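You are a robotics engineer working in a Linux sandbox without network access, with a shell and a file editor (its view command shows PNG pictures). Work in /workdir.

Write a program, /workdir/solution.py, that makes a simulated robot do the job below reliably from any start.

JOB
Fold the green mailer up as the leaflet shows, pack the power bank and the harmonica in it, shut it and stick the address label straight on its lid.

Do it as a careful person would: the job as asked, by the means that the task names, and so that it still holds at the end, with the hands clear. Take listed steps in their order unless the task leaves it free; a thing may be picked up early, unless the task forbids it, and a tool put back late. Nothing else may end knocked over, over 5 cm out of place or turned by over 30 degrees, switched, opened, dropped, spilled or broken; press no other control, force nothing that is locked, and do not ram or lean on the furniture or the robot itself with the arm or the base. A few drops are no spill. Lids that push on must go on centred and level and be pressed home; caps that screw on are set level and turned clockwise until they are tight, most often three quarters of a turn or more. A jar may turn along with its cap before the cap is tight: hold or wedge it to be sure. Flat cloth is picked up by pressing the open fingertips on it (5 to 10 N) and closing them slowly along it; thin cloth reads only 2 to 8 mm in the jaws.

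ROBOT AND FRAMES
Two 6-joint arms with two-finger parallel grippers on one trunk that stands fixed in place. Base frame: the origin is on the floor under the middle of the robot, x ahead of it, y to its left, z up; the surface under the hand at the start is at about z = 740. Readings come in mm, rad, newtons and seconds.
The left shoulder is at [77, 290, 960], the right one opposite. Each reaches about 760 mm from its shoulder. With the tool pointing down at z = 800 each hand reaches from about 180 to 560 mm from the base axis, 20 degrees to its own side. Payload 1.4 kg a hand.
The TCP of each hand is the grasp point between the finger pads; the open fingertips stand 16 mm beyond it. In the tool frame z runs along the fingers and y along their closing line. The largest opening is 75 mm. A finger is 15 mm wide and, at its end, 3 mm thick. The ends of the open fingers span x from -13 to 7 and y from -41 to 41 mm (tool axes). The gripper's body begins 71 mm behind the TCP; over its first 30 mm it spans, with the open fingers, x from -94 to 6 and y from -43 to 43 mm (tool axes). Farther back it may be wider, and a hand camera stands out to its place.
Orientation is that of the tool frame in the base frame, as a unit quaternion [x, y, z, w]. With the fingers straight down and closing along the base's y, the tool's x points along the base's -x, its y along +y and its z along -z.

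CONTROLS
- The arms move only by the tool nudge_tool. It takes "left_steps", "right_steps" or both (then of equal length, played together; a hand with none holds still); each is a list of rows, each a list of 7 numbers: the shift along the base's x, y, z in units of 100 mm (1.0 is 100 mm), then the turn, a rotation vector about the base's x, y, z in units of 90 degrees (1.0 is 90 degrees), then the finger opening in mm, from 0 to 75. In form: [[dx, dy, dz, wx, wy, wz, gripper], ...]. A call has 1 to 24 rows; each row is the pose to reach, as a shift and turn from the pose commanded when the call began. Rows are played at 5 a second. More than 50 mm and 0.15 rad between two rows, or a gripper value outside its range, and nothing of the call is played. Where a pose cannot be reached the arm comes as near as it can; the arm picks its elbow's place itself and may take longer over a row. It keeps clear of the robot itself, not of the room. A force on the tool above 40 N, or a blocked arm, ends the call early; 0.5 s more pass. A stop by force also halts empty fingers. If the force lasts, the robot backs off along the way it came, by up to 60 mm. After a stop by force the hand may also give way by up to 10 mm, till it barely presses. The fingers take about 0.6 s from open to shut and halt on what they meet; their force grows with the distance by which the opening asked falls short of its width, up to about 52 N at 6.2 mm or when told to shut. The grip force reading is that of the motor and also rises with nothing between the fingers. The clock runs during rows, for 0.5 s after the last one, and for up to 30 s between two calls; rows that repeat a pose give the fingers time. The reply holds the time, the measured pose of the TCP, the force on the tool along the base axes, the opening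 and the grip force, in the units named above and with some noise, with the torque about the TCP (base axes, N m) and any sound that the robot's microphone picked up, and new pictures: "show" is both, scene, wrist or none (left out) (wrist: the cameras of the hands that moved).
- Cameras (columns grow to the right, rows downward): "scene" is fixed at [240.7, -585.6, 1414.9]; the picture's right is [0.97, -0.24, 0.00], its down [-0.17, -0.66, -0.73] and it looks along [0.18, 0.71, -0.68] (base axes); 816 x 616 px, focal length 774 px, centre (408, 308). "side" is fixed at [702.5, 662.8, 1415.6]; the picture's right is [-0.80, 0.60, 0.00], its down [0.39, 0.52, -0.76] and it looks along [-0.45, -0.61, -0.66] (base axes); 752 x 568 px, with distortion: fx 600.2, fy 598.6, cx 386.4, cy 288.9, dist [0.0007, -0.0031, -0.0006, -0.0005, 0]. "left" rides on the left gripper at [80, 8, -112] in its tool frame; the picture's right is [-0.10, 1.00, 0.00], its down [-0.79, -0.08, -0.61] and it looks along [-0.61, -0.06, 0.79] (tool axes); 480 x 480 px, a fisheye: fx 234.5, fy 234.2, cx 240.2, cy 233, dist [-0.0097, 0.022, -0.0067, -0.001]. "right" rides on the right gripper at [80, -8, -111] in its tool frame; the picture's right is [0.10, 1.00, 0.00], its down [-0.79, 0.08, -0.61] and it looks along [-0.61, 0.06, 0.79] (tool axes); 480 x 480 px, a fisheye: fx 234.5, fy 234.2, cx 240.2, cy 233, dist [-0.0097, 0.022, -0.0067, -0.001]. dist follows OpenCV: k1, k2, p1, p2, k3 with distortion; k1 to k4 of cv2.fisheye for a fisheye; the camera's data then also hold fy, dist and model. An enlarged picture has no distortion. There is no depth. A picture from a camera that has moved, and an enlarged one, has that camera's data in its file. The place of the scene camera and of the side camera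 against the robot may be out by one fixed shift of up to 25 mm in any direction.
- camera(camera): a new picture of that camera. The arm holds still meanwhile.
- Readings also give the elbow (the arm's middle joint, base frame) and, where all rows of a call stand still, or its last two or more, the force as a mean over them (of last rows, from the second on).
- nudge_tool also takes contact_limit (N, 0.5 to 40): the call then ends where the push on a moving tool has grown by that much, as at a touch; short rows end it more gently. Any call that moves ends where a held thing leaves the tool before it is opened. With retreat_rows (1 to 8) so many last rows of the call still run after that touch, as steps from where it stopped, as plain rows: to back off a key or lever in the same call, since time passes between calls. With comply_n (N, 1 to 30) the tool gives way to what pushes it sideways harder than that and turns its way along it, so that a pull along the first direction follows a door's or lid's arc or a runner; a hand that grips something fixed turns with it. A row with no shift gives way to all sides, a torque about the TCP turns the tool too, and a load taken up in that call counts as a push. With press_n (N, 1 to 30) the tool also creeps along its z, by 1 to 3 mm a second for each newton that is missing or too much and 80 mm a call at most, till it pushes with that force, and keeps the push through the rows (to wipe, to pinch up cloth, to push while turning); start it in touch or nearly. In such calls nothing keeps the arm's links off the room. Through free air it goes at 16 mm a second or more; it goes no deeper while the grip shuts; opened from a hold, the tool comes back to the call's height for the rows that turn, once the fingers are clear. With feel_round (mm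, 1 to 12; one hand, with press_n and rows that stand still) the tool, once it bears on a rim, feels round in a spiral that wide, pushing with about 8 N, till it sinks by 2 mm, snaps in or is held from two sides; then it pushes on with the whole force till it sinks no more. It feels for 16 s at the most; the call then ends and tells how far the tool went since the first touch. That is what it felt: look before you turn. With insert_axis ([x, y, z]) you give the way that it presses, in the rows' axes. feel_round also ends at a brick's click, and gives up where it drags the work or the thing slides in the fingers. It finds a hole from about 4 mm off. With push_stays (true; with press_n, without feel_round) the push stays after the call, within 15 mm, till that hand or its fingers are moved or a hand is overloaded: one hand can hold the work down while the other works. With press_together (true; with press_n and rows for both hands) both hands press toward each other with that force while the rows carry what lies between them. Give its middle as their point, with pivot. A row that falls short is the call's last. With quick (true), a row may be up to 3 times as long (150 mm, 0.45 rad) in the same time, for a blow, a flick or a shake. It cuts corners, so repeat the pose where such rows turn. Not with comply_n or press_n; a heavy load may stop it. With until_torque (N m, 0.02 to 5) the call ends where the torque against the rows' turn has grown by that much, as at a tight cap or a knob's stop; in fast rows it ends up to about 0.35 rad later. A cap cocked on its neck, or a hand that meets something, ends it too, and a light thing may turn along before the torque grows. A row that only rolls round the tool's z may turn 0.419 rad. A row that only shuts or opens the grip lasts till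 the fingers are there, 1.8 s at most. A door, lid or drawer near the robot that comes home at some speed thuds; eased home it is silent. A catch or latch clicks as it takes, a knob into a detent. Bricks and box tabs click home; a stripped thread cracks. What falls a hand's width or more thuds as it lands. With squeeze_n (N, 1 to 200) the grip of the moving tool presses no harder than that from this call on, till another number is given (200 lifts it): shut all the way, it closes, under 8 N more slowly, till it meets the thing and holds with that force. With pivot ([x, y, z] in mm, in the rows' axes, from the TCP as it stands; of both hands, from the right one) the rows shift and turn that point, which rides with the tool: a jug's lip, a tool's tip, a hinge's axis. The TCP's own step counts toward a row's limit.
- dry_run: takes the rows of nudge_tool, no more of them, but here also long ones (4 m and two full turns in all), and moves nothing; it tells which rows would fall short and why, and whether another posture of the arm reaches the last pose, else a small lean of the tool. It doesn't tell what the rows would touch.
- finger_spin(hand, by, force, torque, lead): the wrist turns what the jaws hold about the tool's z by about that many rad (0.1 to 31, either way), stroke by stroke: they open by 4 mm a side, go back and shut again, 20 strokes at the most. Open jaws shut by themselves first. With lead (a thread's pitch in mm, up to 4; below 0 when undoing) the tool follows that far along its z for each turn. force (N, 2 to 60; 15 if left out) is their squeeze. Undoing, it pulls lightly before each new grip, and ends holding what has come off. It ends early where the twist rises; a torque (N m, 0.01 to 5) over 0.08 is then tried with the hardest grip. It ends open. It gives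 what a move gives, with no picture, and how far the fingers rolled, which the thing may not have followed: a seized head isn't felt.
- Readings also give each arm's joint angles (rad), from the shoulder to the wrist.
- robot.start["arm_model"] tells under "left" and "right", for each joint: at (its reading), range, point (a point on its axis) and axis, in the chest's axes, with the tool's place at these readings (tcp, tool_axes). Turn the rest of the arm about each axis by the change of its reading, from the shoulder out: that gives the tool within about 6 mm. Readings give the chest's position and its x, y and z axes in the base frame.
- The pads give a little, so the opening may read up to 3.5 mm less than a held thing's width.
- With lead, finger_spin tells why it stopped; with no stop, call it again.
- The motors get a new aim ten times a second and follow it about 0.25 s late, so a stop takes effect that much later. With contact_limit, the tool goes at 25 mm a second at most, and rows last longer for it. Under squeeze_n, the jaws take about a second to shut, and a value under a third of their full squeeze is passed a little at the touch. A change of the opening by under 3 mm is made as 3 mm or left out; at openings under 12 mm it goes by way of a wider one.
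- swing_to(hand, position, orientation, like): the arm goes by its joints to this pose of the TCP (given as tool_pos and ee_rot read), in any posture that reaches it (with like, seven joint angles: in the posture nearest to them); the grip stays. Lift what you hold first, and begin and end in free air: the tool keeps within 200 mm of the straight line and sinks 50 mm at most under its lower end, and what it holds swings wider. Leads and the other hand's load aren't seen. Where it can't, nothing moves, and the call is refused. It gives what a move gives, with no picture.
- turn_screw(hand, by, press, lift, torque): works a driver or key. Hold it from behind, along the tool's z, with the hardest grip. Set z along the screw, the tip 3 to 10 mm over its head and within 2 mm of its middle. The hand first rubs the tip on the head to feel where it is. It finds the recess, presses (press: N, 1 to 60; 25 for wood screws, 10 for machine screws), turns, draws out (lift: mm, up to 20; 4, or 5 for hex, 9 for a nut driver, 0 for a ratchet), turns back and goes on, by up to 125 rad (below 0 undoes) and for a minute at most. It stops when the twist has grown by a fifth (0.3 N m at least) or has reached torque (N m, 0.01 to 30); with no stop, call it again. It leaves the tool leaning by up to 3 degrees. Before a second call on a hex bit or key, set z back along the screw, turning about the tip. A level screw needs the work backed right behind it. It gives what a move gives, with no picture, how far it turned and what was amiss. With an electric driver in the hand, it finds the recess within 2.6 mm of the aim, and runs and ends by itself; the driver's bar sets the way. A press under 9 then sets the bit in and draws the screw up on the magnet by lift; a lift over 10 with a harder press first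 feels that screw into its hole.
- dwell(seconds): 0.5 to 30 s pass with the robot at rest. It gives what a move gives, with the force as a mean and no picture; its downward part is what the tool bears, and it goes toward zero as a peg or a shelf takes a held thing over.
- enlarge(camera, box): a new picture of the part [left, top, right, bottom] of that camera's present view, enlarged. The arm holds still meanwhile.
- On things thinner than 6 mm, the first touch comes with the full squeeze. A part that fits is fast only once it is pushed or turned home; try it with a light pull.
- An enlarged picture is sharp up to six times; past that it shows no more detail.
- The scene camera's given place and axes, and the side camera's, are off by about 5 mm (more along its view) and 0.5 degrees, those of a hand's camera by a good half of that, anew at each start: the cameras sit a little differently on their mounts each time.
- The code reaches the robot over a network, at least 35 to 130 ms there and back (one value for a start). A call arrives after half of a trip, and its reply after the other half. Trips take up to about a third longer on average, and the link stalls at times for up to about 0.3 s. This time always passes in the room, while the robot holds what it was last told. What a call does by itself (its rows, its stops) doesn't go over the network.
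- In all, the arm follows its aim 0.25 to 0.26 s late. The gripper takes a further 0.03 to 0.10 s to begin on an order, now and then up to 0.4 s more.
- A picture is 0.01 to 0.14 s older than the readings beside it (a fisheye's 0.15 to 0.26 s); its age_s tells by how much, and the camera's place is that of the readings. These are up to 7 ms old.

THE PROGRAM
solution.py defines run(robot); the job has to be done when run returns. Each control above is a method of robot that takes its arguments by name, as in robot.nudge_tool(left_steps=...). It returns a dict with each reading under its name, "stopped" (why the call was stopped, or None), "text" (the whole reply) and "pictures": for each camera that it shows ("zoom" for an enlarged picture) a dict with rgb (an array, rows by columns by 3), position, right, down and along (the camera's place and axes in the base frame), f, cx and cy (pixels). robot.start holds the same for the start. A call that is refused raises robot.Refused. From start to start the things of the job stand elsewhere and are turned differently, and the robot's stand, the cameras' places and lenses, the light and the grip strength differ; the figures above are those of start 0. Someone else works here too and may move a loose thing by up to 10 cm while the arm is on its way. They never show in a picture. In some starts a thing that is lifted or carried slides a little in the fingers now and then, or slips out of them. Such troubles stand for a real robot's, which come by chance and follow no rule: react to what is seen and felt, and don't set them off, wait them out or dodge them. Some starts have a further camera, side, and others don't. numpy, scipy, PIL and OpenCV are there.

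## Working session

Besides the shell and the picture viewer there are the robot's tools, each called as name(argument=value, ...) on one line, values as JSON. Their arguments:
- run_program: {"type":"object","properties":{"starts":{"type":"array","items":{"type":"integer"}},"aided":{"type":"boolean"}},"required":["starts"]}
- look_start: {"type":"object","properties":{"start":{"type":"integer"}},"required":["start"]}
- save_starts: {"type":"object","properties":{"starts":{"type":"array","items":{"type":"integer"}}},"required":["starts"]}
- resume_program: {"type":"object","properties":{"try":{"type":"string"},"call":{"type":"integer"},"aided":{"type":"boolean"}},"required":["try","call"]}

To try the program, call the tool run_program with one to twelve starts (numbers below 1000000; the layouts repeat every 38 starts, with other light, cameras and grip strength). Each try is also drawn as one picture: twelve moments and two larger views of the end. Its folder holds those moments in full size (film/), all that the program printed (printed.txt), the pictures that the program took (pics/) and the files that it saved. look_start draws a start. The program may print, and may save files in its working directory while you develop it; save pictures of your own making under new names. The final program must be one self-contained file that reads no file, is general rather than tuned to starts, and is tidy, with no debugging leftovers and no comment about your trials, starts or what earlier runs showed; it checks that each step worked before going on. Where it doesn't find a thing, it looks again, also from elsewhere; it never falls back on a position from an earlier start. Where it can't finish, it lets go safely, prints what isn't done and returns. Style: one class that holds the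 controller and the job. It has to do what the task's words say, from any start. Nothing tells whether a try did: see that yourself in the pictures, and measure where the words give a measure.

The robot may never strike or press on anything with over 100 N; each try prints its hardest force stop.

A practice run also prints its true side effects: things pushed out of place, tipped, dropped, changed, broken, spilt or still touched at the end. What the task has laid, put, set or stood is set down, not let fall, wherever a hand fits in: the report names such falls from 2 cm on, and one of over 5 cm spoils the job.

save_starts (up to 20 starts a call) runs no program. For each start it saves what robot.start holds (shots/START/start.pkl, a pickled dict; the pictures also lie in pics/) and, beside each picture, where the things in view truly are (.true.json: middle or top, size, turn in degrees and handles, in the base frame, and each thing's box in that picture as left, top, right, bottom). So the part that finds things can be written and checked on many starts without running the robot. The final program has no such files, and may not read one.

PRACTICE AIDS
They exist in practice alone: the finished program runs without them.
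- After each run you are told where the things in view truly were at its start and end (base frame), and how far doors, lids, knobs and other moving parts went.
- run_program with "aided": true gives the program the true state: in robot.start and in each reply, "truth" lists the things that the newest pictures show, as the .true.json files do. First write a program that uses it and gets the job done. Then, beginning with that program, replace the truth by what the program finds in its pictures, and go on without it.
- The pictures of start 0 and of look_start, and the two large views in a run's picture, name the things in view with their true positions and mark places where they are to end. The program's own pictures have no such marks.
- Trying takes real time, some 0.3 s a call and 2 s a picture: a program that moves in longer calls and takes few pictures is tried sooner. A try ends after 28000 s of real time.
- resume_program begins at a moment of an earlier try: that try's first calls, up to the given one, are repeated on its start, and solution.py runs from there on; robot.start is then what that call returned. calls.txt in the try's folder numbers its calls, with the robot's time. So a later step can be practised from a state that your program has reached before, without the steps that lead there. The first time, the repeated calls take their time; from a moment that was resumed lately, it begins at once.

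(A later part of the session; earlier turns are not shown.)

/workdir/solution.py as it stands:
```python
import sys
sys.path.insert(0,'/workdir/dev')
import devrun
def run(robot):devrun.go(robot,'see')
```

```bash
cd /workdir/dev; cp core.py core_v16.py; cp job.py job_v16.py; python build.py; cp final.py final_078.py; cp final.py ../solution.py; wc ../solution.py; python -c "import ast;ast.parse(open('/workdir/solution.py').read())"; grep -n "trace\|open(\|import" ../solution.py; ls ../runs | sed 's/.*start//' | sort -n | uniq | awk '$1>=228' | tr '\n' ' '
```

```text
undefined set() False lines 2242 longest 120 over120 0
  2242  14703 122442 ../solution.py
2:import contextlib
3:import functools
4:import itertools
5:import re
7:import cv2
8:import numpy as np
9:from scipy.ndimage import map_coordinates
10:from scipy.spatial.transform import Rotation
246 
```

run_program(starts=[229,231,233,238,240,242,244,255,256,260,264,284])

```text
start 229: the program ran to its end; ended at 1351 s after 775 calls; force stops 0; side effects: none; picture: runs/078_start229/film.png
truly, at the start (base frame, mm): green mailer middle [374.0, -183.0, 741.0], turned -19.0 degrees; power bank middle [509.0, 200.0, 749.0], turned -66.0 degrees; green mailer inside top [375.0, -179.0, 743.0], turned -19.0 degrees; harmonica middle [418.0, 299.0, 749.0], turned -7.0 degrees; address label middle [491.0, -417.0, 815.0], turned -82.0 degrees; green mailer front wall middle [345.0, -266.0, 741.0], turned to 0.0 degrees (shut 90.0, open 0.0); green mailer left outer wall middle [249.0, -140.0, 741.0], turned to -0.0 degrees (shut 90.0, open 0.0); green mailer back wall middle [403.0, -100.0, 741.0], turned to -0.0 degrees (shut 90.0, open 0.0); green mailer left front ear middle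 [226.0, -224.0, 741.0], turned to -0.0 degrees (shut 90.0, open 0.0); green mailer left wall top middle [218.0, -129.0, 741.0], turned to -0.0 degrees (shut 90.0, open 0.0); green mailer left back ear middle [283.0, -60.0, 741.0], turned to 0.0 degrees (shut 90.0, open 0.0); green mailer right outer wall middle [499.0, -227.0, 741.0], turned to -0.0 degrees (shut 90.0, open 0.0); green mailer right front ear middle [465.0, -306.0, 741.0], turned to -0.0 degrees (shut 90.0, open 0.0); green mailer left inner wall middle [188.0, -119.0, 741.0], turned to -0.0 degrees (shut 90.0, open 0.0); green mailer right back ear middle [521.0, -143.0, 741.0], turned to 0.0 degrees (shut 90.0, open 0.0); green mailer right wall top middle [530.0, -237.0, 741.0], turned to 0.0 degrees (shut 90.0, open 0.0)
truly, at the end (base frame, mm): green mailer middle [422.0, 17.0, 741.0], turned -67.0 degrees; power bank middle [403.0, 60.0, 752.0], turned 22.0 degrees; green mailer inside top [426.0, 19.0, 743.0], turned -67.0 degrees; harmonica middle [430.0, -13.0, 752.0], turned -23.0 degrees; address label middle [429.0, -5.0, 799.0], turned -67.0 degrees; green mailer left wall top middle [383.0, 109.0, 799.0], turned to 93.6 degrees (shut 90.0, open 0.0); green mailer right wall top middle [462.0, -75.0, 799.0], turned to 93.4 degrees (shut 90.0, open 0.0); green mailer left front ear middle [352.0, 96.0, 770.0], turned to 89.5 degrees (shut 90.0, open 0.0); green mailer left outer wall middle [382.0, 112.0, 771.0], turned to 89.5 degrees (shut 90.0, open 0.0); green mailer right outer wall middle [463.0, -78.0, 771.0], turned to 89.5 degrees (shut 90.0, open 0.0); green mailer left inner wall middle [384.0, 106.0, 771.0], turned to 85.7 degrees (shut 90.0, open 0.0); green mailer left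 lid wing middle [387.0, 101.0, 776.0], turned to 92.1 degrees (shut 90.0, open 0.0); green mailer right inner wall middle [460.0, -72.0, 771.0], turned to 85.9 degrees (shut 90.0, open 0.0); green mailer right lid wing middle [458.0, -66.0, 776.0], turned to 94.6 degrees (shut 90.0, open 0.0); green mailer left back ear middle [413.0, 122.0, 769.0], turned to 89.5 degrees (shut 90.0, open 0.0); green mailer right back ear middle [491.0, -62.0, 769.0], turned to 89.5 degrees (shut 90.0, open 0.0)
truly, parts that move: green mailer front wall turns from 90 (shut) to 0 (open) degrees: 0 at the start, 0 to 158.2 on the way, 89.3 at the end; green mailer left outer wall turns from 90 (shut) to 0 (open) degrees: -0 at the start, -4.7 to 90.4 on the way, 89.5 at the end; green mailer back wall turns from 90 (shut) to 0 (open) degrees: -0 at the start, -0 to 154.5 on the way, 91.1 at the end; green mailer left front ear turns from 90 (shut) to 0 (open) degrees: -0 at the start, -69.4 to 163.9 on the way, 89.5 at the end; green mailer left wall top turns from 90 (shut) to 0 (open) degrees: -0 at the start, -0.3 to 99.4 on the way, 93.6 at the end; green mailer left back ear turns from 90 (shut) to 0 (open) degrees: 0 at the start, -51.1 to 166.3 on the way, 89.5 at the end; green mailer right outer wall turns from 90 (shut) to 0 (open) degrees: -0 at the start, -0 to 90.4 on the way, 89.5 at the end; green mailer right front ear turns from 90 (shut) to 0 (open) degrees: -0 at the start, -69.4 to 168 on the way, 89.5 at the end
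The mailer is folded, packed, shut and labelled.

start 231: the program ran to its end; ended at 1628 s after 912 calls; force stops 0; side effects: none; picture: runs/078_start231/film.png
truly, at the start (base frame, mm): green mailer middle [421.0, 21.0, 741.0], turned 124.0 degrees; power bank middle [459.0, 352.0, 749.0], turned 20.0 degrees; green mailer inside top [418.0, 18.0, 743.0], turned 124.0 degrees; harmonica middle [339.0, 275.0, 749.0], turned 139.0 degrees; address label middle [539.0, -350.0, 815.0], turned -64.0 degrees; green mailer lid middle [277.0, -77.0, 741.0], turned to -0.0 degrees (shut 90.0, open 0.0); green mailer right lid wing middle [212.0, 16.0, 741.0], turned to 0.0 degrees (shut 90.0, open 0.0); green mailer back wall middle [348.0, -29.0, 741.0], turned to -0.0 degrees (shut 90.0, open 0.0); green mailer tuck flap middle [208.0, -123.0, 741.0], turned to -0.0 degrees (shut 90.0, open 0.0); green mailer right back ear middle [279.0, 77.0, 741.0], turned to 0.0 degrees (shut 90.0, open 0.0); green mailer right inner wall middle [311.0, 184.0, 741.0], turned to 0.0 degrees (shut 90.0, open 0.0); green mailer right wall top middle [329.0, 157.0, 741.0], turned to 0.0 degrees (shut 90.0, open 0.0); green mailer right outer wall middle [347.0, 130.0, 741.0], turned to -0.0 degrees (shut 90.0, open 0.0); green mailer left lid wing middle [339.0, -172.0, 741.0], turned to 0.0 degrees (shut 90.0, open 0.0); green mailer left back ear middle [420.0, -132.0, 741.0], turned to 0.0 degrees (shut 90.0, open 0.0); green mailer right front ear middle [423.0, 174.0, 741.0], turned to -0.0 degrees (shut 90.0, open 0.0)
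truly, at the end (base frame, mm): green mailer middle [391.0, 15.0, 741.0], turned -62.0 degrees; green mailer inside top [394.0, 17.0, 743.0], turned -62.0 degrees; harmonica middle [401.0, -14.0, 752.0], turned 162.0 degrees; address label middle [398.0, -4.0, 799.0], turned -62.0 degrees; green mailer right wall top middle [438.0, -74.0, 799.0], turned to 92.8 degrees (shut 90.0, open 0.0); green mailer left wall top middle [344.0, 103.0, 799.0], turned to 92.7 degrees (shut 90.0, open 0.0); green mailer right front ear middle [408.0, -89.0, 770.0], turned to 89.5 degrees (shut 90.0, open 0.0); green mailer right outer wall middle [439.0, -77.0, 771.0], turned to 89.5 degrees (shut 90.0, open 0.0); green mailer left front ear middle [315.0, 88.0, 770.0], turned to 89.5 degrees (shut 90.0, open 0.0); green mailer left outer wall middle [342.0, 106.0, 771.0], turned to 89.5 degrees (shut 90.0, open 0.0); green mailer right inner wall middle [436.0, -70.0, 771.0], turned to 86.5 degrees (shut 90.0, open 0.0); green mailer left inner wall middle [346.0, 100.0, 771.0], turned to 86.6 degrees (shut 90.0, open 0.0); green mailer right lid wing middle [433.0, -65.0, 776.0], turned to 93.9 degrees (shut 90.0, open 0.0); green mailer left lid wing middle [349.0, 94.0, 776.0], turned to 95.3 degrees (shut 90.0, open 0.0); green mailer right back ear middle [466.0, -59.0, 769.0], turned to 89.5 degrees (shut 90.0, open 0.0); label feeder middle [576.0, -332.0, 777.0], turned -64.0 degrees
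truly, parts that move: green mailer lid turns from 90 (shut) to 0 (open) degrees: -0 at the start, -55.3 to 91.4 on the way, 91.2 at the end; green mailer right lid wing turns from 90 (shut) to 0 (open) degrees: 0 at the start, -3.1 to 172 on the way, 93.9 at the end; green mailer back wall turns from 90 (shut) to 0 (open) degrees: -0 at the start, -0 to 156.4 on the way, 91.1 at the end; green mailer tuck flap turns from 90 (shut) to 0 (open) degrees: -0 at the start, -1.3 to 136.8 on the way, 88.4 at the end; green mailer right back ear turns from 90 (shut) to 0 (open) degrees: 0 at the start, -57.6 to 167.8 on the way, 89.5 at the end; green mailer right inner wall turns from 90 (shut) to 0 (open) degrees: 0 at the start, 0 to 110 on the way, 86.5 at the end; green mailer right wall top turns from 90 (shut) to 0 (open) degrees: 0 at the start, 0 to 99.6 on the way, 92.8 at the end; green mailer right outer wall turns from 90 (shut) to 0 (open) degrees: -0 at the start, -0 to 90.4 on the way, 89.5 at the end
Backing off: the label is not between the fingers.
Trying again to stick the label on.
The mailer is folded, packed, shut and labelled.

start 233: the program ran to its end; ended at 1368 s after 766 calls; force stops 0; side effects: none; picture: runs/078_start233/film.png
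truly, at the start (base frame, mm): green mailer middle [372.0, -148.0, 741.0], turned -95.0 degrees; power bank middle [551.0, 241.0, 749.0], turned 45.0 degrees; green mailer inside top [376.0, -148.0, 743.0], turned -95.0 degrees; harmonica middle [429.0, 348.0, 749.0], turned 102.0 degrees; address label middle [440.0, -437.0, 815.0], turned -59.0 degrees; green mailer front wall middle [284.0, -141.0, 741.0], turned to 0.0 degrees (shut 90.0, open 0.0); green mailer back wall middle [460.0, -155.0, 741.0], turned to -0.0 degrees (shut 90.0, open 0.0); green mailer right outer wall middle [361.0, -280.0, 741.0], turned to -0.0 degrees (shut 90.0, open 0.0); green mailer right front ear middle [275.0, -267.0, 741.0], turned to -0.0 degrees (shut 90.0, open 0.0); green mailer right wall top middle [358.0, -312.0, 741.0], turned to 0.0 degrees (shut 90.0, open 0.0); green mailer right back ear middle [448.0, -281.0, 741.0], turned to 0.0 degrees (shut 90.0, open 0.0); green mailer left outer wall middle [382.0, -16.0, 741.0], turned to -0.0 degrees (shut 90.0, open 0.0); green mailer left front ear middle [295.0, -15.0, 741.0], turned to -0.0 degrees (shut 90.0, open 0.0); green mailer right inner wall middle [356.0, -344.0, 741.0], turned to 0.0 degrees (shut 90.0, open 0.0); green mailer left inner wall middle [388.0, 48.0, 741.0], turned to 0.0 degrees (shut 90.0, open 0.0); green mailer left back ear middle [468.0, -29.0, 741.0], turned to 0.0 degrees (shut 90.0, open 0.0)
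truly, at the end (base frame, mm): green mailer middle [377.0, -23.0, 741.0], turned -68.0 degrees; power bank middle [358.0, 21.0, 752.0], turned 22.0 degrees; green mailer inside top [381.0, -22.0, 743.0], turned -68.0 degrees; harmonica middle [387.0, -53.0, 752.0], turned 157.0 degrees; address label middle [383.0, -46.0, 799.0], turned -69.0 degrees; green mailer left wall top middle [339.0, 70.0, 799.0], turned to 92.8 degrees (shut 90.0, open 0.0); green mailer right wall top middle [415.0, -116.0, 799.0], turned to 93.6 degrees (shut 90.0, open 0.0); green mailer left front ear middle [308.0, 57.0, 770.0], turned to 89.5 degrees (shut 90.0, open 0.0); green mailer left outer wall middle [337.0, 73.0, 771.0], turned to 89.5 degrees (shut 90.0, open 0.0); green mailer right front ear middle [384.0, -128.0, 770.0], turned to 89.5 degrees (shut 90.0, open 0.0); green mailer right outer wall middle [416.0, -119.0, 771.0], turned to 89.5 degrees (shut 90.0, open 0.0); green mailer left inner wall middle [340.0, 66.0, 771.0], turned to 86.4 degrees (shut 90.0, open 0.0); green mailer left lid wing middle [342.0, 61.0, 776.0], turned to 93.0 degrees (shut 90.0, open 0.0); green mailer right inner wall middle [414.0, -112.0, 771.0], turned to 85.7 degrees (shut 90.0, open 0.0); green mailer right lid wing middle [412.0, -107.0, 776.0], turned to 92.9 degrees (shut 90.0, open 0.0); label feeder middle [475.0, -416.0, 777.0], turned -59.0 degrees
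truly, parts that move: green mailer front wall turns from 90 (shut) to 0 (open) degrees: 0 at the start, 0 to 157.9 on the way, 89.3 at the end; green mailer back wall turns from 90 (shut) to 0 (open) degrees: -0 at the start, -0 to 155.6 on the way, 91.1 at the end; green mailer right outer wall turns from 90 (shut) to 0 (open) degrees: -0 at the start, -0 to 90.4 on the way, 89.5 at the end; green mailer right front ear turns from 90 (shut) to 0 (open) degrees: -0 at the start, -68.5 to 150.5 on the way, 89.5 at the end; green mailer right wall top turns from 90 (shut) to 0 (open) degrees: 0 at the start, 0 to 99.6 on the way, 93.6 at the end; green mailer right back ear turns from 90 (shut) to 0 (open) degrees: 0 at the start, -54.8 to 164.3 on the way, 89.5 at the end; green mailer left outer wall turns from 90 (shut) to 0 (open) degrees: -0 at the start, -4.8 to 90.4 on the way, 89.5 at the end; green mailer left front ear turns from 90 (shut) to 0 (open) degrees: -0 at the start, -68.5 to 162.3 on the way, 89.5 at the end
The mailer is folded, packed, shut and labelled.

start 238: the program ran to its end; ended at 1367 s after 786 calls; force stops 0; side effects: none; picture: runs/078_start238/film.png
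truly, at the start (base frame, mm): green mailer middle [313.0, 17.0, 741.0], turned -108.0 degrees; power bank middle [501.0, 257.0, 749.0], turned 74.0 degrees; green mailer inside top [317.0, 16.0, 743.0], turned -108.0 degrees; harmonica middle [327.0, 340.0, 749.0], turned -142.0 degrees; address label middle [415.0, -309.0, 815.0], turned -53.0 degrees; green mailer left wall top middle [365.0, 174.0, 741.0], turned to 0.0 degrees (shut 90.0, open 0.0); green mailer left inner wall middle [375.0, 204.0, 741.0], turned to 0.0 degrees (shut 90.0, open 0.0); green mailer left outer wall middle [355.0, 143.0, 741.0], turned to -0.0 degrees (shut 90.0, open 0.0); green mailer left front ear middle [270.0, 164.0, 741.0], turned to -0.0 degrees (shut 90.0, open 0.0); green mailer left back ear middle [435.0, 109.0, 741.0], turned to 0.0 degrees (shut 90.0, open 0.0); green mailer right outer wall middle [271.0, -109.0, 741.0], turned to -0.0 degrees (shut 90.0, open 0.0); green mailer right wall top middle [261.0, -139.0, 741.0], turned to 0.0 degrees (shut 90.0, open 0.0); green mailer right front ear middle [191.0, -75.0, 741.0], turned to -0.0 degrees (shut 90.0, open 0.0); green mailer right inner wall middle [251.0, -170.0, 741.0], turned to 0.0 degrees (shut 90.0, open 0.0); green mailer right back ear middle [355.0, -130.0, 741.0], turned to 0.0 degrees (shut 90.0, open 0.0); green mailer front wall middle [230.0, 45.0, 741.0], turned to 0.0 degrees (shut 90.0, open 0.0)
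truly, at the end (base frame, mm): green mailer middle [406.0, 108.0, 741.0], turned -60.0 degrees; power bank middle [381.0, 146.0, 752.0], turned -150.0 degrees; green mailer inside top [409.0, 110.0, 743.0], turned -60.0 degrees; harmonica middle [420.0, 76.0, 752.0], turned 164.0 degrees; address label middle [414.0, 94.0, 799.0], turned -61.0 degrees; green mailer left wall top middle [356.0, 195.0, 799.0], turned to 93.6 degrees (shut 90.0, open 0.0); green mailer left front ear middle [327.0, 178.0, 770.0], turned to 89.5 degrees (shut 90.0, open 0.0); green mailer left outer wall middle [354.0, 198.0, 771.0], turned to 89.5 degrees (shut 90.0, open 0.0); green mailer left lid wing middle [360.0, 187.0, 776.0], turned to 91.6 degrees (shut 90.0, open 0.0); green mailer left inner wall middle [358.0, 191.0, 771.0], turned to 85.7 degrees (shut 90.0, open 0.0); green mailer right wall top middle [456.0, 21.0, 799.0], turned to 91.1 degrees (shut 90.0, open 0.0); green mailer left back ear middle [384.0, 211.0, 769.0], turned to 89.5 degrees (shut 90.0, open 0.0); green mailer right outer wall middle [458.0, 18.0, 771.0], turned to 89.5 degrees (shut 90.0, open 0.0); green mailer right inner wall middle [454.0, 24.0, 771.0], turned to 88.2 degrees (shut 90.0, open 0.0); green mailer right lid wing middle [451.0, 29.0, 776.0], turned to 93.0 degrees (shut 90.0, open 0.0); green mailer right back ear middle [484.0, 37.0, 769.0], turned to 89.5 degrees (shut 90.0, open 0.0)
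truly, parts that move: green mailer left wall top turns from 90 (shut) to 0 (open) degrees: 0 at the start, -0.3 to 99.3 on the way, 93.6 at the end; green mailer left inner wall turns from 90 (shut) to 0 (open) degrees: 0 at the start, 0 to 111.2 on the way, 85.7 at the end; green mailer left outer wall turns from 90 (shut) to 0 (open) degrees: -0 at the start, -4.7 to 90.4 on the way, 89.5 at the end; green mailer left front ear turns from 90 (shut) to 0 (open) degrees: -0 at the start, -68.8 to 162.9 on the way, 89.5 at the end; green mailer left back ear turns from 90 (shut) to 0 (open) degrees: 0 at the start, -43.4 to 167.5 on the way, 89.5 at the end; green mailer right outer wall turns from 90 (shut) to 0 (open) degrees: -0 at the start, -0 to 90.5 on the way, 89.5 at the end; green mailer right wall top turns from 90 (shut) to 0 (open) degrees: 0 at the start, 0 to 99.6 on the way, 91.1 at the end; green mailer right front ear turns from 90 (shut) to 0 (open) degrees: -0 at the start, -68.8 to 171.6 on the way, 89.5 at the end
Trying again to latch the left side.
The mailer is folded, packed, shut and labelled.

start 240: the program ran to its end; ended at 1410 s after 799 calls; force stops 0; side effects: none; picture: runs/078_start240/film.png
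truly, at the start (base frame, mm): green mailer middle [398.0, -62.0, 741.0], turned -106.0 degrees; power bank middle [519.0, 297.0, 749.0], turned 15.0 degrees; green mailer inside top [402.0, -63.0, 743.0], turned -106.0 degrees; harmonica middle [402.0, 256.0, 749.0], turned 0.0 degrees; address label middle [498.0, -347.0, 815.0], turned -93.0 degrees; green mailer right front ear middle [279.0, -159.0, 741.0], turned to -0.0 degrees (shut 90.0, open 0.0); green mailer right outer wall middle [361.0, -189.0, 741.0], turned to -0.0 degrees (shut 90.0, open 0.0); green mailer right wall top middle [352.0, -221.0, 741.0], turned to 0.0 degrees (shut 90.0, open 0.0); green mailer front wall middle [313.0, -38.0, 741.0], turned to 0.0 degrees (shut 90.0, open 0.0); green mailer right inner wall middle [343.0, -251.0, 741.0], turned to 0.0 degrees (shut 90.0, open 0.0); green mailer right back ear middle [446.0, -208.0, 741.0], turned to 0.0 degrees (shut 90.0, open 0.0); green mailer back wall middle [482.0, -87.0, 741.0], turned to -0.0 degrees (shut 90.0, open 0.0); green mailer left front ear middle [350.0, 83.0, 741.0], turned to -0.0 degrees (shut 90.0, open 0.0); green mailer left outer wall middle [435.0, 65.0, 741.0], turned to -0.0 degrees (shut 90.0, open 0.0); green mailer right lid wing middle [535.0, -220.0, 741.0], turned to 0.0 degrees (shut 90.0, open 0.0); green mailer lid middle [565.0, -111.0, 741.0], turned to -0.0 degrees (shut 90.0, open 0.0)
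truly, at the end (base frame, mm): green mailer middle [384.0, 13.0, 741.0], turned -89.0 degrees; power bank middle [382.0, 61.0, 752.0], turned 1.0 degrees; green mailer inside top [388.0, 13.0, 743.0], turned -89.0 degrees; harmonica middle [383.0, -23.0, 752.0], turned -45.0 degrees; address label middle [387.0, -8.0, 799.0], turned -89.0 degrees; green mailer left wall top middle [383.0, 113.0, 799.0], turned to 94.6 degrees (shut 90.0, open 0.0); green mailer right wall top middle [385.0, -88.0, 799.0], turned to 92.6 degrees (shut 90.0, open 0.0); green mailer left front ear middle [350.0, 112.0, 769.0], turned to 89.5 degrees (shut 90.0, open 0.0); green mailer left outer wall middle [383.0, 116.0, 771.0], turned to 89.6 degrees (shut 90.0, open 0.0); green mailer right front ear middle [352.0, -88.0, 769.0], turned to 89.5 degrees (shut 90.0, open 0.0); green mailer right outer wall middle [385.0, -91.0, 771.0], turned to 89.5 degrees (shut 90.0, open 0.0); green mailer left inner wall middle [383.0, 109.0, 770.0], turned to 84.7 degrees (shut 90.0, open 0.0); green mailer left lid wing middle [383.0, 103.0, 776.0], turned to 93.7 degrees (shut 90.0, open 0.0); green mailer right inner wall middle [385.0, -84.0, 771.0], turned to 86.7 degrees (shut 90.0, open 0.0); green mailer right lid wing middle [385.0, -78.0, 776.0], turned to 92.8 degrees (shut 90.0, open 0.0); green mailer left back ear middle [415.0, 113.0, 769.0], turned to 89.5 degrees (shut 90.0, open 0.0)
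truly, parts that move: green mailer right front ear turns from 90 (shut) to 0 (open) degrees: -0 at the start, -67.4 to 163.3 on the way, 89.5 at the end; green mailer right outer wall turns from 90 (shut) to 0 (open) degrees: -0 at the start, -0.6 to 90.4 on the way, 89.5 at the end; green mailer right wall top turns from 90 (shut) to 0 (open) degrees: 0 at the start, 0 to 99.6 on the way, 92.6 at the end; green mailer front wall turns from 90 (shut) to 0 (open) degrees: 0 at the start, 0 to 157.7 on the way, 89.4 at the end; green mailer right inner wall turns from 90 (shut) to 0 (open) degrees: 0 at the start, 0 to 108.1 on the way, 86.7 at the end; green mailer right back ear turns from 90 (shut) to 0 (open) degrees: 0 at the start, -46.5 to 164.5 on the way, 89.5 at the end; green mailer back wall turns from 90 (shut) to 0 (open) degrees: -0 at the start, -0 to 153.2 on the way, 91 at the end; green mailer left front ear turns from 90 (shut) to 0 (open) degrees: -0 at the start, -67.4 to 168.4 on the way, 89.5 at the end
Backing off: the tuck flap does not clear the front wall.
Trying again to shut the lid.
The mailer is folded, packed, shut and labelled.

start 242: the program ran to its end; ended at 1527 s after 834 calls; force stops 0; side effects: none; picture: runs/078_start242/film.png
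truly, at the start (base frame, mm): green mailer middle [436.0, 17.0, 741.0], turned 4.0 degrees; power bank middle [453.0, 368.0, 749.0], turned 160.0 degrees; green mailer inside top [435.0, 21.0, 743.0], turned 4.0 degrees; harmonica middle [259.0, 386.0, 749.0], turned -149.0 degrees; address label middle [553.0, -331.0, 815.0], turned -99.0 degrees; green mailer left front ear middle [315.0, -77.0, 741.0], turned to -0.0 degrees (shut 90.0, open 0.0); green mailer tuck flap middle [419.0, 274.0, 741.0], turned to -0.0 degrees (shut 90.0, open 0.0); green mailer left wall top middle [271.0, 7.0, 741.0], turned to 0.0 degrees (shut 90.0, open 0.0); green mailer left inner wall middle [239.0, 5.0, 741.0], turned to 0.0 degrees (shut 90.0, open 0.0); green mailer left outer wall middle [303.0, 9.0, 741.0], turned to -0.0 degrees (shut 90.0, open 0.0); green mailer left lid wing middle [311.0, 185.0, 741.0], turned to 0.0 degrees (shut 90.0, open 0.0); green mailer lid middle [425.0, 191.0, 741.0], turned to -0.0 degrees (shut 90.0, open 0.0); green mailer front wall middle [441.0, -70.0, 741.0], turned to 0.0 degrees (shut 90.0, open 0.0); green mailer left back ear middle [304.0, 96.0, 741.0], turned to 0.0 degrees (shut 90.0, open 0.0); green mailer back wall middle [430.0, 105.0, 741.0], turned to -0.0 degrees (shut 90.0, open 0.0); green mailer right lid wing middle [538.0, 200.0, 741.0], turned to 0.0 degrees (shut 90.0, open 0.0)
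truly, at the end (base frame, mm): green mailer middle [394.0, -2.0, 741.0], turned -88.0 degrees; power bank middle [389.0, 47.0, 752.0], turned -179.0 degrees; green mailer inside top [398.0, -1.0, 743.0], turned -88.0 degrees; harmonica middle [393.0, -37.0, 752.0], turned 136.0 degrees; address label middle [393.0, -29.0, 799.0], turned -89.0 degrees; green mailer left wall top middle [392.0, 99.0, 799.0], turned to 93.6 degrees (shut 90.0, open 0.0); green mailer right wall top middle [397.0, -102.0, 799.0], turned to 94.0 degrees (shut 90.0, open 0.0); green mailer left outer wall middle [392.0, 102.0, 771.0], turned to 89.5 degrees (shut 90.0, open 0.0); green mailer right front ear middle [364.0, -103.0, 769.0], turned to 89.5 degrees (shut 90.0, open 0.0); green mailer right outer wall middle [397.0, -105.0, 771.0], turned to 89.5 degrees (shut 90.0, open 0.0); green mailer left inner wall middle [392.0, 95.0, 771.0], turned to 85.7 degrees (shut 90.0, open 0.0); green mailer left lid wing middle [392.0, 89.0, 776.0], turned to 92.9 degrees (shut 90.0, open 0.0); green mailer right inner wall middle [397.0, -98.0, 771.0], turned to 85.3 degrees (shut 90.0, open 0.0); green mailer right lid wing middle [397.0, -93.0, 776.0], turned to 92.4 degrees (shut 90.0, open 0.0); green mailer left back ear middle [424.0, 99.0, 769.0], turned to 89.5 degrees (shut 90.0, open 0.0); green mailer lid middle [395.0, -2.0, 797.0], turned to 91.4 degrees (shut 90.0, open 0.0)
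truly, parts that move: green mailer left front ear turns from 90 (shut) to 0 (open) degrees: -0 at the start, -68.7 to 164.7 on the way, 89.5 at the end; green mailer tuck flap turns from 90 (shut) to 0 (open) degrees: -0 at the start, -0.8 to 125 on the way, 88.1 at the end; green mailer left wall top turns from 90 (shut) to 0 (open) degrees: 0 at the start, -0.3 to 99.5 on the way, 93.6 at the end; green mailer left inner wall turns from 90 (shut) to 0 (open) degrees: 0 at the start, 0 to 111.7 on the way, 85.7 at the end; green mailer left outer wall turns from 90 (shut) to 0 (open) degrees: -0 at the start, -5.2 to 90.4 on the way, 89.5 at the end; green mailer left lid wing turns from 90 (shut) to 0 (open) degrees: 0 at the start, -17 to 172 on the way, 92.9 at the end; green mailer lid turns from 90 (shut) to 0 (open) degrees: -0 at the start, -42.4 to 91.5 on the way, 91.4 at the end; green mailer front wall turns from 90 (shut) to 0 (open) degrees: 0 at the start, -0.1 to 158 on the way, 89.4 at the end
Trying again to fold the left wing.
The mailer is folded, packed, shut and labelled.

start 244: the program ran to its end; ended at 1555 s after 897 calls; force stops 0; side effects: none; picture: runs/078_start244/film.png
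truly, at the start (base frame, mm): green mailer middle [316.0, 17.0, 741.0], turned -111.0 degrees; power bank middle [451.0, 346.0, 749.0], turned -127.0 degrees; green mailer inside top [320.0, 16.0, 743.0], turned -111.0 degrees; harmonica middle [301.0, 292.0, 749.0], turned 7.0 degrees; address label middle [550.0, -247.0, 815.0], turned -59.0 degrees; green mailer left inner wall middle [386.0, 201.0, 741.0], turned to 0.0 degrees (shut 90.0, open 0.0); green mailer left wall top middle [374.0, 172.0, 741.0], turned to 0.0 degrees (shut 90.0, open 0.0); green mailer left outer wall middle [363.0, 141.0, 741.0], turned to -0.0 degrees (shut 90.0, open 0.0); green mailer left front ear middle [280.0, 166.0, 741.0], turned to -0.0 degrees (shut 90.0, open 0.0); green mailer left back ear middle [442.0, 105.0, 741.0], turned to 0.0 degrees (shut 90.0, open 0.0); green mailer right outer wall middle [269.0, -107.0, 741.0], turned to -0.0 degrees (shut 90.0, open 0.0); green mailer right wall top middle [258.0, -137.0, 741.0], turned to 0.0 degrees (shut 90.0, open 0.0); green mailer right front ear middle [191.0, -70.0, 741.0], turned to -0.0 degrees (shut 90.0, open 0.0); green mailer right inner wall middle [247.0, -167.0, 741.0], turned to 0.0 degrees (shut 90.0, open 0.0); green mailer front wall middle [234.0, 48.0, 741.0], turned to 0.0 degrees (shut 90.0, open 0.0); green mailer right back ear middle [353.0, -131.0, 741.0], turned to 0.0 degrees (shut 90.0, open 0.0)
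truly, at the end (base frame, mm): green mailer middle [401.0, 41.0, 741.0], turned -59.0 degrees; power bank middle [373.0, 80.0, 752.0], turned -149.0 degrees; green mailer inside top [404.0, 43.0, 743.0], turned -59.0 degrees; harmonica middle [419.0, 11.0, 752.0], turned -14.0 degrees; address label middle [409.0, 31.0, 799.0], turned -59.0 degrees; label feeder middle [584.0, -226.0, 777.0], turned -59.0 degrees; green mailer left wall top middle [349.0, 127.0, 799.0], turned to 92.7 degrees (shut 90.0, open 0.0); green mailer right wall top middle [453.0, -45.0, 799.0], turned to 93.5 degrees (shut 90.0, open 0.0); green mailer left front ear middle [321.0, 110.0, 769.0], turned to 89.5 degrees (shut 90.0, open 0.0); green mailer left outer wall middle [348.0, 130.0, 771.0], turned to 89.5 degrees (shut 90.0, open 0.0); green mailer left inner wall middle [351.0, 124.0, 771.0], turned to 86.6 degrees (shut 90.0, open 0.0); green mailer right front ear middle [424.0, -62.0, 769.0], turned to 89.5 degrees (shut 90.0, open 0.0); green mailer left lid wing middle [355.0, 119.0, 776.0], turned to 94.1 degrees (shut 90.0, open 0.0); green mailer right outer wall middle [454.0, -48.0, 771.0], turned to 89.5 degrees (shut 90.0, open 0.0); green mailer right inner wall middle [451.0, -41.0, 771.0], turned to 85.8 degrees (shut 90.0, open 0.0); green mailer right lid wing middle [448.0, -37.0, 776.0], turned to 91.6 degrees (shut 90.0, open 0.0)
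truly, parts that move: green mailer left inner wall turns from 90 (shut) to 0 (open) degrees: 0 at the start, 0 to 108.2 on the way, 86.6 at the end; green mailer left wall top turns from 90 (shut) to 0 (open) degrees: 0 at the start, -0.3 to 99.2 on the way, 92.7 at the end; green mailer left outer wall turns from 90 (shut) to 0 (open) degrees: -0 at the start, -5.2 to 90.4 on the way, 89.5 at the end; green mailer left front ear turns from 90 (shut) to 0 (open) degrees: -0 at the start, -20.2 to 166.8 on the way, 89.5 at the end; green mailer left back ear turns from 90 (shut) to 0 (open) degrees: 0 at the start, -57.6 to 165.2 on the way, 89.5 at the end; green mailer right outer wall turns from 90 (shut) to 0 (open) degrees: -0 at the start, -0 to 90.4 on the way, 89.5 at the end; green mailer right wall top turns from 90 (shut) to 0 (open) degrees: 0 at the start, 0 to 99.7 on the way, 93.5 at the end; green mailer right front ear turns from 90 (shut) to 0 (open) degrees: -0 at the start, -20.2 to 163.1 on the way, 89.5 at the end
Trying again to crease the front wall.
Trying again to fold the right wing.
The mailer is folded, packed, shut and labelled.

start 255: the program ran to its end; ended at 1371 s after 764 calls; force stops 0; side effects: none; picture: runs/078_start255/film.png
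truly, at the start (base frame, mm): green mailer middle [439.0, 155.0, 741.0], turned -99.0 degrees; power bank middle [366.0, 435.0, 749.0], turned 151.0 degrees; green mailer inside top [443.0, 155.0, 743.0], turned -99.0 degrees; harmonica middle [598.0, 333.0, 749.0], turned 128.0 degrees; address label middle [623.0, -291.0, 815.0], turned -71.0 degrees; green mailer right front ear middle [334.0, 45.0, 741.0], turned to -0.0 degrees (shut 90.0, open 0.0); green mailer right inner wall middle [408.0, -39.0, 741.0], turned to 0.0 degrees (shut 90.0, open 0.0); green mailer right wall top middle [413.0, -7.0, 741.0], turned to 0.0 degrees (shut 90.0, open 0.0); green mailer right outer wall middle [418.0, 25.0, 741.0], turned to -0.0 degrees (shut 90.0, open 0.0); green mailer left front ear middle [373.0, 294.0, 741.0], turned to -0.0 degrees (shut 90.0, open 0.0); green mailer front wall middle [353.0, 169.0, 741.0], turned to 0.0 degrees (shut 90.0, open 0.0); green mailer left wall top middle [465.0, 318.0, 741.0], turned to 0.0 degrees (shut 90.0, open 0.0); green mailer left outer wall middle [460.0, 286.0, 741.0], turned to -0.0 degrees (shut 90.0, open 0.0); green mailer left inner wall middle [470.0, 350.0, 741.0], turned to 0.0 degrees (shut 90.0, open 0.0); green mailer right back ear middle [505.0, 17.0, 741.0], turned to 0.0 degrees (shut 90.0, open 0.0); green mailer left back ear middle [545.0, 266.0, 741.0], turned to 0.0 degrees (shut 90.0, open 0.0)
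truly, at the end (base frame, mm): green mailer middle [387.0, 22.0, 741.0], turned -88.0 degrees; power bank middle [386.0, 68.0, 752.0], turned -178.0 degrees; green mailer inside top [391.0, 23.0, 743.0], turned -88.0 degrees; harmonica middle [389.0, -13.0, 752.0], turned 137.0 degrees; address label middle [383.0, 1.0, 799.0], turned -88.0 degrees; green mailer left wall top middle [383.0, 123.0, 799.0], turned to 93.6 degrees (shut 90.0, open 0.0); green mailer right wall top middle [390.0, -78.0, 799.0], turned to 93.8 degrees (shut 90.0, open 0.0); green mailer left front ear middle [350.0, 121.0, 769.0], turned to 89.5 degrees (shut 90.0, open 0.0); green mailer left outer wall middle [383.0, 126.0, 771.0], turned to 89.5 degrees (shut 90.0, open 0.0); green mailer right front ear middle [357.0, -79.0, 769.0], turned to 89.5 degrees (shut 90.0, open 0.0); green mailer right outer wall middle [390.0, -81.0, 771.0], turned to 89.5 degrees (shut 90.0, open 0.0); green mailer left inner wall middle [383.0, 119.0, 771.0], turned to 85.7 degrees (shut 90.0, open 0.0); green mailer left lid wing middle [384.0, 113.0, 776.0], turned to 93.1 degrees (shut 90.0, open 0.0); green mailer right inner wall middle [390.0, -74.0, 771.0], turned to 85.5 degrees (shut 90.0, open 0.0); green mailer right lid wing middle [390.0, -69.0, 776.0], turned to 92.0 degrees (shut 90.0, open 0.0); green mailer left back ear middle [416.0, 124.0, 769.0], turned to 89.5 degrees (shut 90.0, open 0.0)
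truly, parts that move: green mailer right front ear turns from 90 (shut) to 0 (open) degrees: -0 at the start, -70.3 to 145.4 on the way, 89.5 at the end; green mailer right inner wall turns from 90 (shut) to 0 (open) degrees: 0 at the start, 0 to 107.1 on the way, 85.5 at the end; green mailer right wall top turns from 90 (shut) to 0 (open) degrees: 0 at the start, -0.2 to 99.6 on the way, 93.8 at the end; green mailer right outer wall turns from 90 (shut) to 0 (open) degrees: -0 at the start, -0 to 90.4 on the way, 89.5 at the end; green mailer left front ear turns from 90 (shut) to 0 (open) degrees: -0 at the start, -70.3 to 166.2 on the way, 89.5 at the end; green mailer front wall turns from 90 (shut) to 0 (open) degrees: 0 at the start, 0 to 158.5 on the way, 89.4 at the end; green mailer left wall top turns from 90 (shut) to 0 (open) degrees: 0 at the start, -0.3 to 99.3 on the way, 93.6 at the end; green mailer left outer wall turns from 90 (shut) to 0 (open) degrees: -0 at the start, -7.1 to 90.4 on the way, 89.5 at the end
Trying again to pack the power bank.
Trying again to fold the right wing.
The mailer is folded, packed, shut and labelled.

start 256: the program ran to its end; ended at 1316 s after 743 calls; force stops 0; side effects: none; picture: runs/078_start256/film.png
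truly, at the start (base frame, mm): green mailer middle [442.0, -14.0, 741.0], turned -89.0 degrees; power bank middle [601.0, 232.0, 749.0], turned -97.0 degrees; green mailer inside top [446.0, -14.0, 743.0], turned -89.0 degrees; harmonica middle [452.0, 264.0, 749.0], turned -114.0 degrees; address label middle [607.0, -338.0, 815.0], turned -122.0 degrees; green mailer right front ear middle [357.0, -142.0, 741.0], turned to -0.0 degrees (shut 90.0, open 0.0); green mailer left front ear middle [353.0, 111.0, 741.0], turned to -0.0 degrees (shut 90.0, open 0.0); green mailer right wall top middle [444.0, -179.0, 741.0], turned to 0.0 degrees (shut 90.0, open 0.0); green mailer right outer wall middle [444.0, -147.0, 741.0], turned to -0.0 degrees (shut 90.0, open 0.0); green mailer left inner wall middle [439.0, 183.0, 741.0], turned to 0.0 degrees (shut 90.0, open 0.0); green mailer right inner wall middle [445.0, -211.0, 741.0], turned to 0.0 degrees (shut 90.0, open 0.0); green mailer left wall top middle [439.0, 151.0, 741.0], turned to 0.0 degrees (shut 90.0, open 0.0); green mailer left outer wall middle [440.0, 118.0, 741.0], turned to -0.0 degrees (shut 90.0, open 0.0); green mailer front wall middle [354.0, -16.0, 741.0], turned to 0.0 degrees (shut 90.0, open 0.0); green mailer right back ear middle [530.0, -139.0, 741.0], turned to 0.0 degrees (shut 90.0, open 0.0); green mailer left back ear middle [526.0, 113.0, 741.0], turned to 0.0 degrees (shut 90.0, open 0.0)
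truly, at the end (base frame, mm): green mailer middle [403.0, -1.0, 741.0], turned -89.0 degrees; power bank middle [400.0, 46.0, 752.0], turned -179.0 degrees; green mailer inside top [407.0, -1.0, 743.0], turned -89.0 degrees; harmonica middle [403.0, -35.0, 752.0], turned 136.0 degrees; address label middle [402.0, -22.0, 799.0], turned -89.0 degrees; green mailer left wall top middle [401.0, 99.0, 799.0], turned to 92.5 degrees (shut 90.0, open 0.0); green mailer right wall top middle [405.0, -102.0, 799.0], turned to 93.5 degrees (shut 90.0, open 0.0); green mailer left front ear middle [368.0, 98.0, 769.0], turned to 89.5 degrees (shut 90.0, open 0.0); green mailer left outer wall middle [401.0, 102.0, 771.0], turned to 89.5 degrees (shut 90.0, open 0.0); green mailer right front ear middle [372.0, -102.0, 769.0], turned to 89.5 degrees (shut 90.0, open 0.0); green mailer left inner wall middle [401.0, 95.0, 771.0], turned to 86.8 degrees (shut 90.0, open 0.0); green mailer right outer wall middle [405.0, -105.0, 771.0], turned to 89.5 degrees (shut 90.0, open 0.0); green mailer left lid wing middle [402.0, 89.0, 776.0], turned to 94.3 degrees (shut 90.0, open 0.0); green mailer right inner wall middle [405.0, -98.0, 771.0], turned to 85.8 degrees (shut 90.0, open 0.0); green mailer right lid wing middle [405.0, -92.0, 776.0], turned to 92.9 degrees (shut 90.0, open 0.0); green mailer left back ear middle [434.0, 99.0, 769.0], turned to 89.5 degrees (shut 90.0, open 0.0)
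truly, parts that move: green mailer right front ear turns from 90 (shut) to 0 (open) degrees: -0 at the start, -64.4 to 162.6 on the way, 89.5 at the end; green mailer left front ear turns from 90 (shut) to 0 (open) degrees: -0 at the start, -64.4 to 162.2 on the way, 89.5 at the end; green mailer right wall top turns from 90 (shut) to 0 (open) degrees: 0 at the start, 0 to 99.6 on the way, 93.5 at the end; green mailer right outer wall turns from 90 (shut) to 0 (open) degrees: -0 at the start, -0 to 90.4 on the way, 89.5 at the end; green mailer left inner wall turns from 90 (shut) to 0 (open) degrees: 0 at the start, 0 to 107.5 on the way, 86.8 at the end; green mailer right inner wall turns from 90 (shut) to 0 (open) degrees: 0 at the start, 0 to 106.5 on the way, 85.8 at the end; green mailer left wall top turns from 90 (shut) to 0 (open) degrees: 0 at the start, -0.3 to 95.2 on the way, 92.5 at the end; green mailer left outer wall turns from 90 (shut) to 0 (open) degrees: -0 at the start, -4.9 to 90.4 on the way, 89.5 at the end
Trying again to crease the lid.
The mailer is folded, packed, shut and labelled.

start 260: the program ran to its end; ended at 1563 s after 846 calls; force stops 1, the hardest at 40 N; side effects: none; picture: runs/078_start260/film.png
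truly, at the start (base frame, mm): green mailer middle [565.0, 0.0, 741.0], turned 84.0 degrees; power bank middle [497.0, 369.0, 749.0], turned -79.0 degrees; green mailer inside top [561.0, 0.0, 743.0], turned 84.0 degrees; harmonica middle [306.0, 355.0, 749.0], turned -141.0 degrees; address label middle [541.0, -286.0, 815.0], turned -98.0 degrees; green mailer left lid wing middle [379.0, -95.0, 741.0], turned to 0.0 degrees (shut 90.0, open 0.0); green mailer tuck flap middle [310.0, 26.0, 741.0], turned to -0.0 degrees (shut 90.0, open 0.0); green mailer lid middle [392.0, 18.0, 741.0], turned to -0.0 degrees (shut 90.0, open 0.0); green mailer left back ear middle [466.0, -117.0, 741.0], turned to 0.0 degrees (shut 90.0, open 0.0); green mailer right lid wing middle [402.0, 131.0, 741.0], turned to 0.0 degrees (shut 90.0, open 0.0); green mailer back wall middle [478.0, 9.0, 741.0], turned to -0.0 degrees (shut 90.0, open 0.0); green mailer right back ear middle [492.0, 134.0, 741.0], turned to 0.0 degrees (shut 90.0, open 0.0); green mailer left outer wall middle [552.0, -132.0, 741.0], turned to -0.0 degrees (shut 90.0, open 0.0); green mailer left wall top middle [549.0, -164.0, 741.0], turned to 0.0 degrees (shut 90.0, open 0.0); green mailer left inner wall middle [545.0, -196.0, 741.0], turned to 0.0 degrees (shut 90.0, open 0.0); green mailer right inner wall middle [585.0, 196.0, 741.0], turned to 0.0 degrees (shut 90.0, open 0.0)
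truly, at the end (base frame, mm): green mailer middle [386.0, 19.0, 741.0], turned -88.0 degrees; power bank middle [385.0, 65.0, 752.0], turned 2.0 degrees; green mailer inside top [390.0, 19.0, 743.0], turned -88.0 degrees; harmonica middle [386.0, -17.0, 752.0], turned 137.0 degrees; address label middle [383.0, -4.0, 799.0], turned -89.0 degrees; green mailer left wall top middle [383.0, 119.0, 799.0], turned to 93.5 degrees (shut 90.0, open 0.0); green mailer right wall top middle [389.0, -81.0, 799.0], turned to 93.5 degrees (shut 90.0, open 0.0); green mailer left front ear middle [350.0, 118.0, 769.0], turned to 89.5 degrees (shut 90.0, open 0.0); green mailer left outer wall middle [383.0, 122.0, 771.0], turned to 89.5 degrees (shut 90.0, open 0.0); green mailer right front ear middle [356.0, -82.0, 769.0], turned to 89.5 degrees (shut 90.0, open 0.0); green mailer left inner wall middle [384.0, 115.0, 771.0], turned to 85.7 degrees (shut 90.0, open 0.0); green mailer right outer wall middle [389.0, -85.0, 771.0], turned to 89.5 degrees (shut 90.0, open 0.0); green mailer left lid wing middle [384.0, 110.0, 776.0], turned to 92.2 degrees (shut 90.0, open 0.0); green mailer right inner wall middle [389.0, -78.0, 771.0], turned to 85.8 degrees (shut 90.0, open 0.0); green mailer right lid wing middle [389.0, -72.0, 776.0], turned to 93.1 degrees (shut 90.0, open 0.0); green mailer left back ear middle [416.0, 120.0, 769.0], turned to 89.5 degrees (shut 90.0, open 0.0)
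truly, parts that move: green mailer left lid wing turns from 90 (shut) to 0 (open) degrees: 0 at the start, -17.1 to 172 on the way, 92.2 at the end; green mailer tuck flap turns from 90 (shut) to 0 (open) degrees: -0 at the start, -1.4 to 130.2 on the way, 88.2 at the end; green mailer lid turns from 90 (shut) to 0 (open) degrees: -0 at the start, -48.2 to 91.4 on the way, 91.4 at the end; green mailer left back ear turns from 90 (shut) to 0 (open) degrees: 0 at the start, -45.3 to 166 on the way, 89.5 at the end; green mailer right lid wing turns from 90 (shut) to 0 (open) degrees: 0 at the start, -4.5 to 172 on the way, 93.1 at the end; green mailer back wall turns from 90 (shut) to 0 (open) degrees: -0 at the start, -0 to 152.9 on the way, 90.9 at the end; green mailer right back ear turns from 90 (shut) to 0 (open) degrees: 0 at the start, -45.3 to 164 on the way, 89.5 at the end; green mailer left outer wall turns from 90 (shut) to 0 (open) degrees: -0 at the start, -4.4 to 90.4 on the way, 89.5 at the end
Looking over the table again: a hand met something.
The mailer is folded, packed, shut and labelled.

start 264: the program ran to its end; ended at 1325 s after 760 calls; force stops 0; side effects: none; picture: runs/078_start264/film.png
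truly, at the start (base frame, mm): green mailer middle [451.0, -82.0, 741.0], turned -69.0 degrees; power bank middle [585.0, 243.0, 749.0], turned -139.0 degrees; green mailer inside top [455.0, -81.0, 743.0], turned -69.0 degrees; harmonica middle [491.0, 238.0, 749.0], turned 94.0 degrees; address label middle [612.0, -290.0, 815.0], turned -61.0 degrees; green mailer front wall middle [369.0, -114.0, 741.0], turned to 0.0 degrees (shut 90.0, open 0.0); green mailer left front ear middle [324.0, 4.0, 741.0], turned to -0.0 degrees (shut 90.0, open 0.0); green mailer right front ear middle [416.0, -231.0, 741.0], turned to -0.0 degrees (shut 90.0, open 0.0); green mailer left outer wall middle [403.0, 41.0, 741.0], turned to -0.0 degrees (shut 90.0, open 0.0); green mailer right outer wall middle [499.0, -206.0, 741.0], turned to -0.0 degrees (shut 90.0, open 0.0); green mailer left wall top middle [391.0, 72.0, 741.0], turned to 0.0 degrees (shut 90.0, open 0.0); green mailer right wall top middle [511.0, -236.0, 741.0], turned to 0.0 degrees (shut 90.0, open 0.0); green mailer back wall middle [533.0, -50.0, 741.0], turned to -0.0 degrees (shut 90.0, open 0.0); green mailer left inner wall middle [380.0, 101.0, 741.0], turned to 0.0 degrees (shut 90.0, open 0.0); green mailer right inner wall middle [522.0, -265.0, 741.0], turned to 0.0 degrees (shut 90.0, open 0.0); green mailer left back ear middle [486.0, 67.0, 741.0], turned to 0.0 degrees (shut 90.0, open 0.0)
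truly, at the end (base frame, mm): green mailer middle [419.0, 18.0, 741.0], turned -69.0 degrees; power bank middle [399.0, 61.0, 752.0], turned -159.0 degrees; green mailer inside top [423.0, 20.0, 743.0], turned -69.0 degrees; harmonica middle [430.0, -14.0, 752.0], turned 156.0 degrees; address label middle [427.0, 2.0, 799.0], turned -70.0 degrees; green mailer left wall top middle [383.0, 112.0, 799.0], turned to 93.0 degrees (shut 90.0, open 0.0); green mailer right wall top middle [456.0, -75.0, 799.0], turned to 94.6 degrees (shut 90.0, open 0.0); green mailer left front ear middle [352.0, 100.0, 769.0], turned to 89.5 degrees (shut 90.0, open 0.0); green mailer left outer wall middle [382.0, 115.0, 771.0], turned to 89.5 degrees (shut 90.0, open 0.0); green mailer left inner wall middle [384.0, 108.0, 771.0], turned to 86.3 degrees (shut 90.0, open 0.0); green mailer left lid wing middle [387.0, 103.0, 776.0], turned to 93.3 degrees (shut 90.0, open 0.0); green mailer right front ear middle [425.0, -87.0, 769.0], turned to 89.5 degrees (shut 90.0, open 0.0); green mailer right outer wall middle [457.0, -78.0, 771.0], turned to 89.6 degrees (shut 90.0, open 0.0); green mailer right inner wall middle [454.0, -72.0, 770.0], turned to 84.6 degrees (shut 90.0, open 0.0); green mailer left back ear middle [413.0, 123.0, 769.0], turned to 89.5 degrees (shut 90.0, open 0.0); green mailer right lid wing middle [452.0, -66.0, 776.0], turned to 95.1 degrees (shut 90.0, open 0.0)
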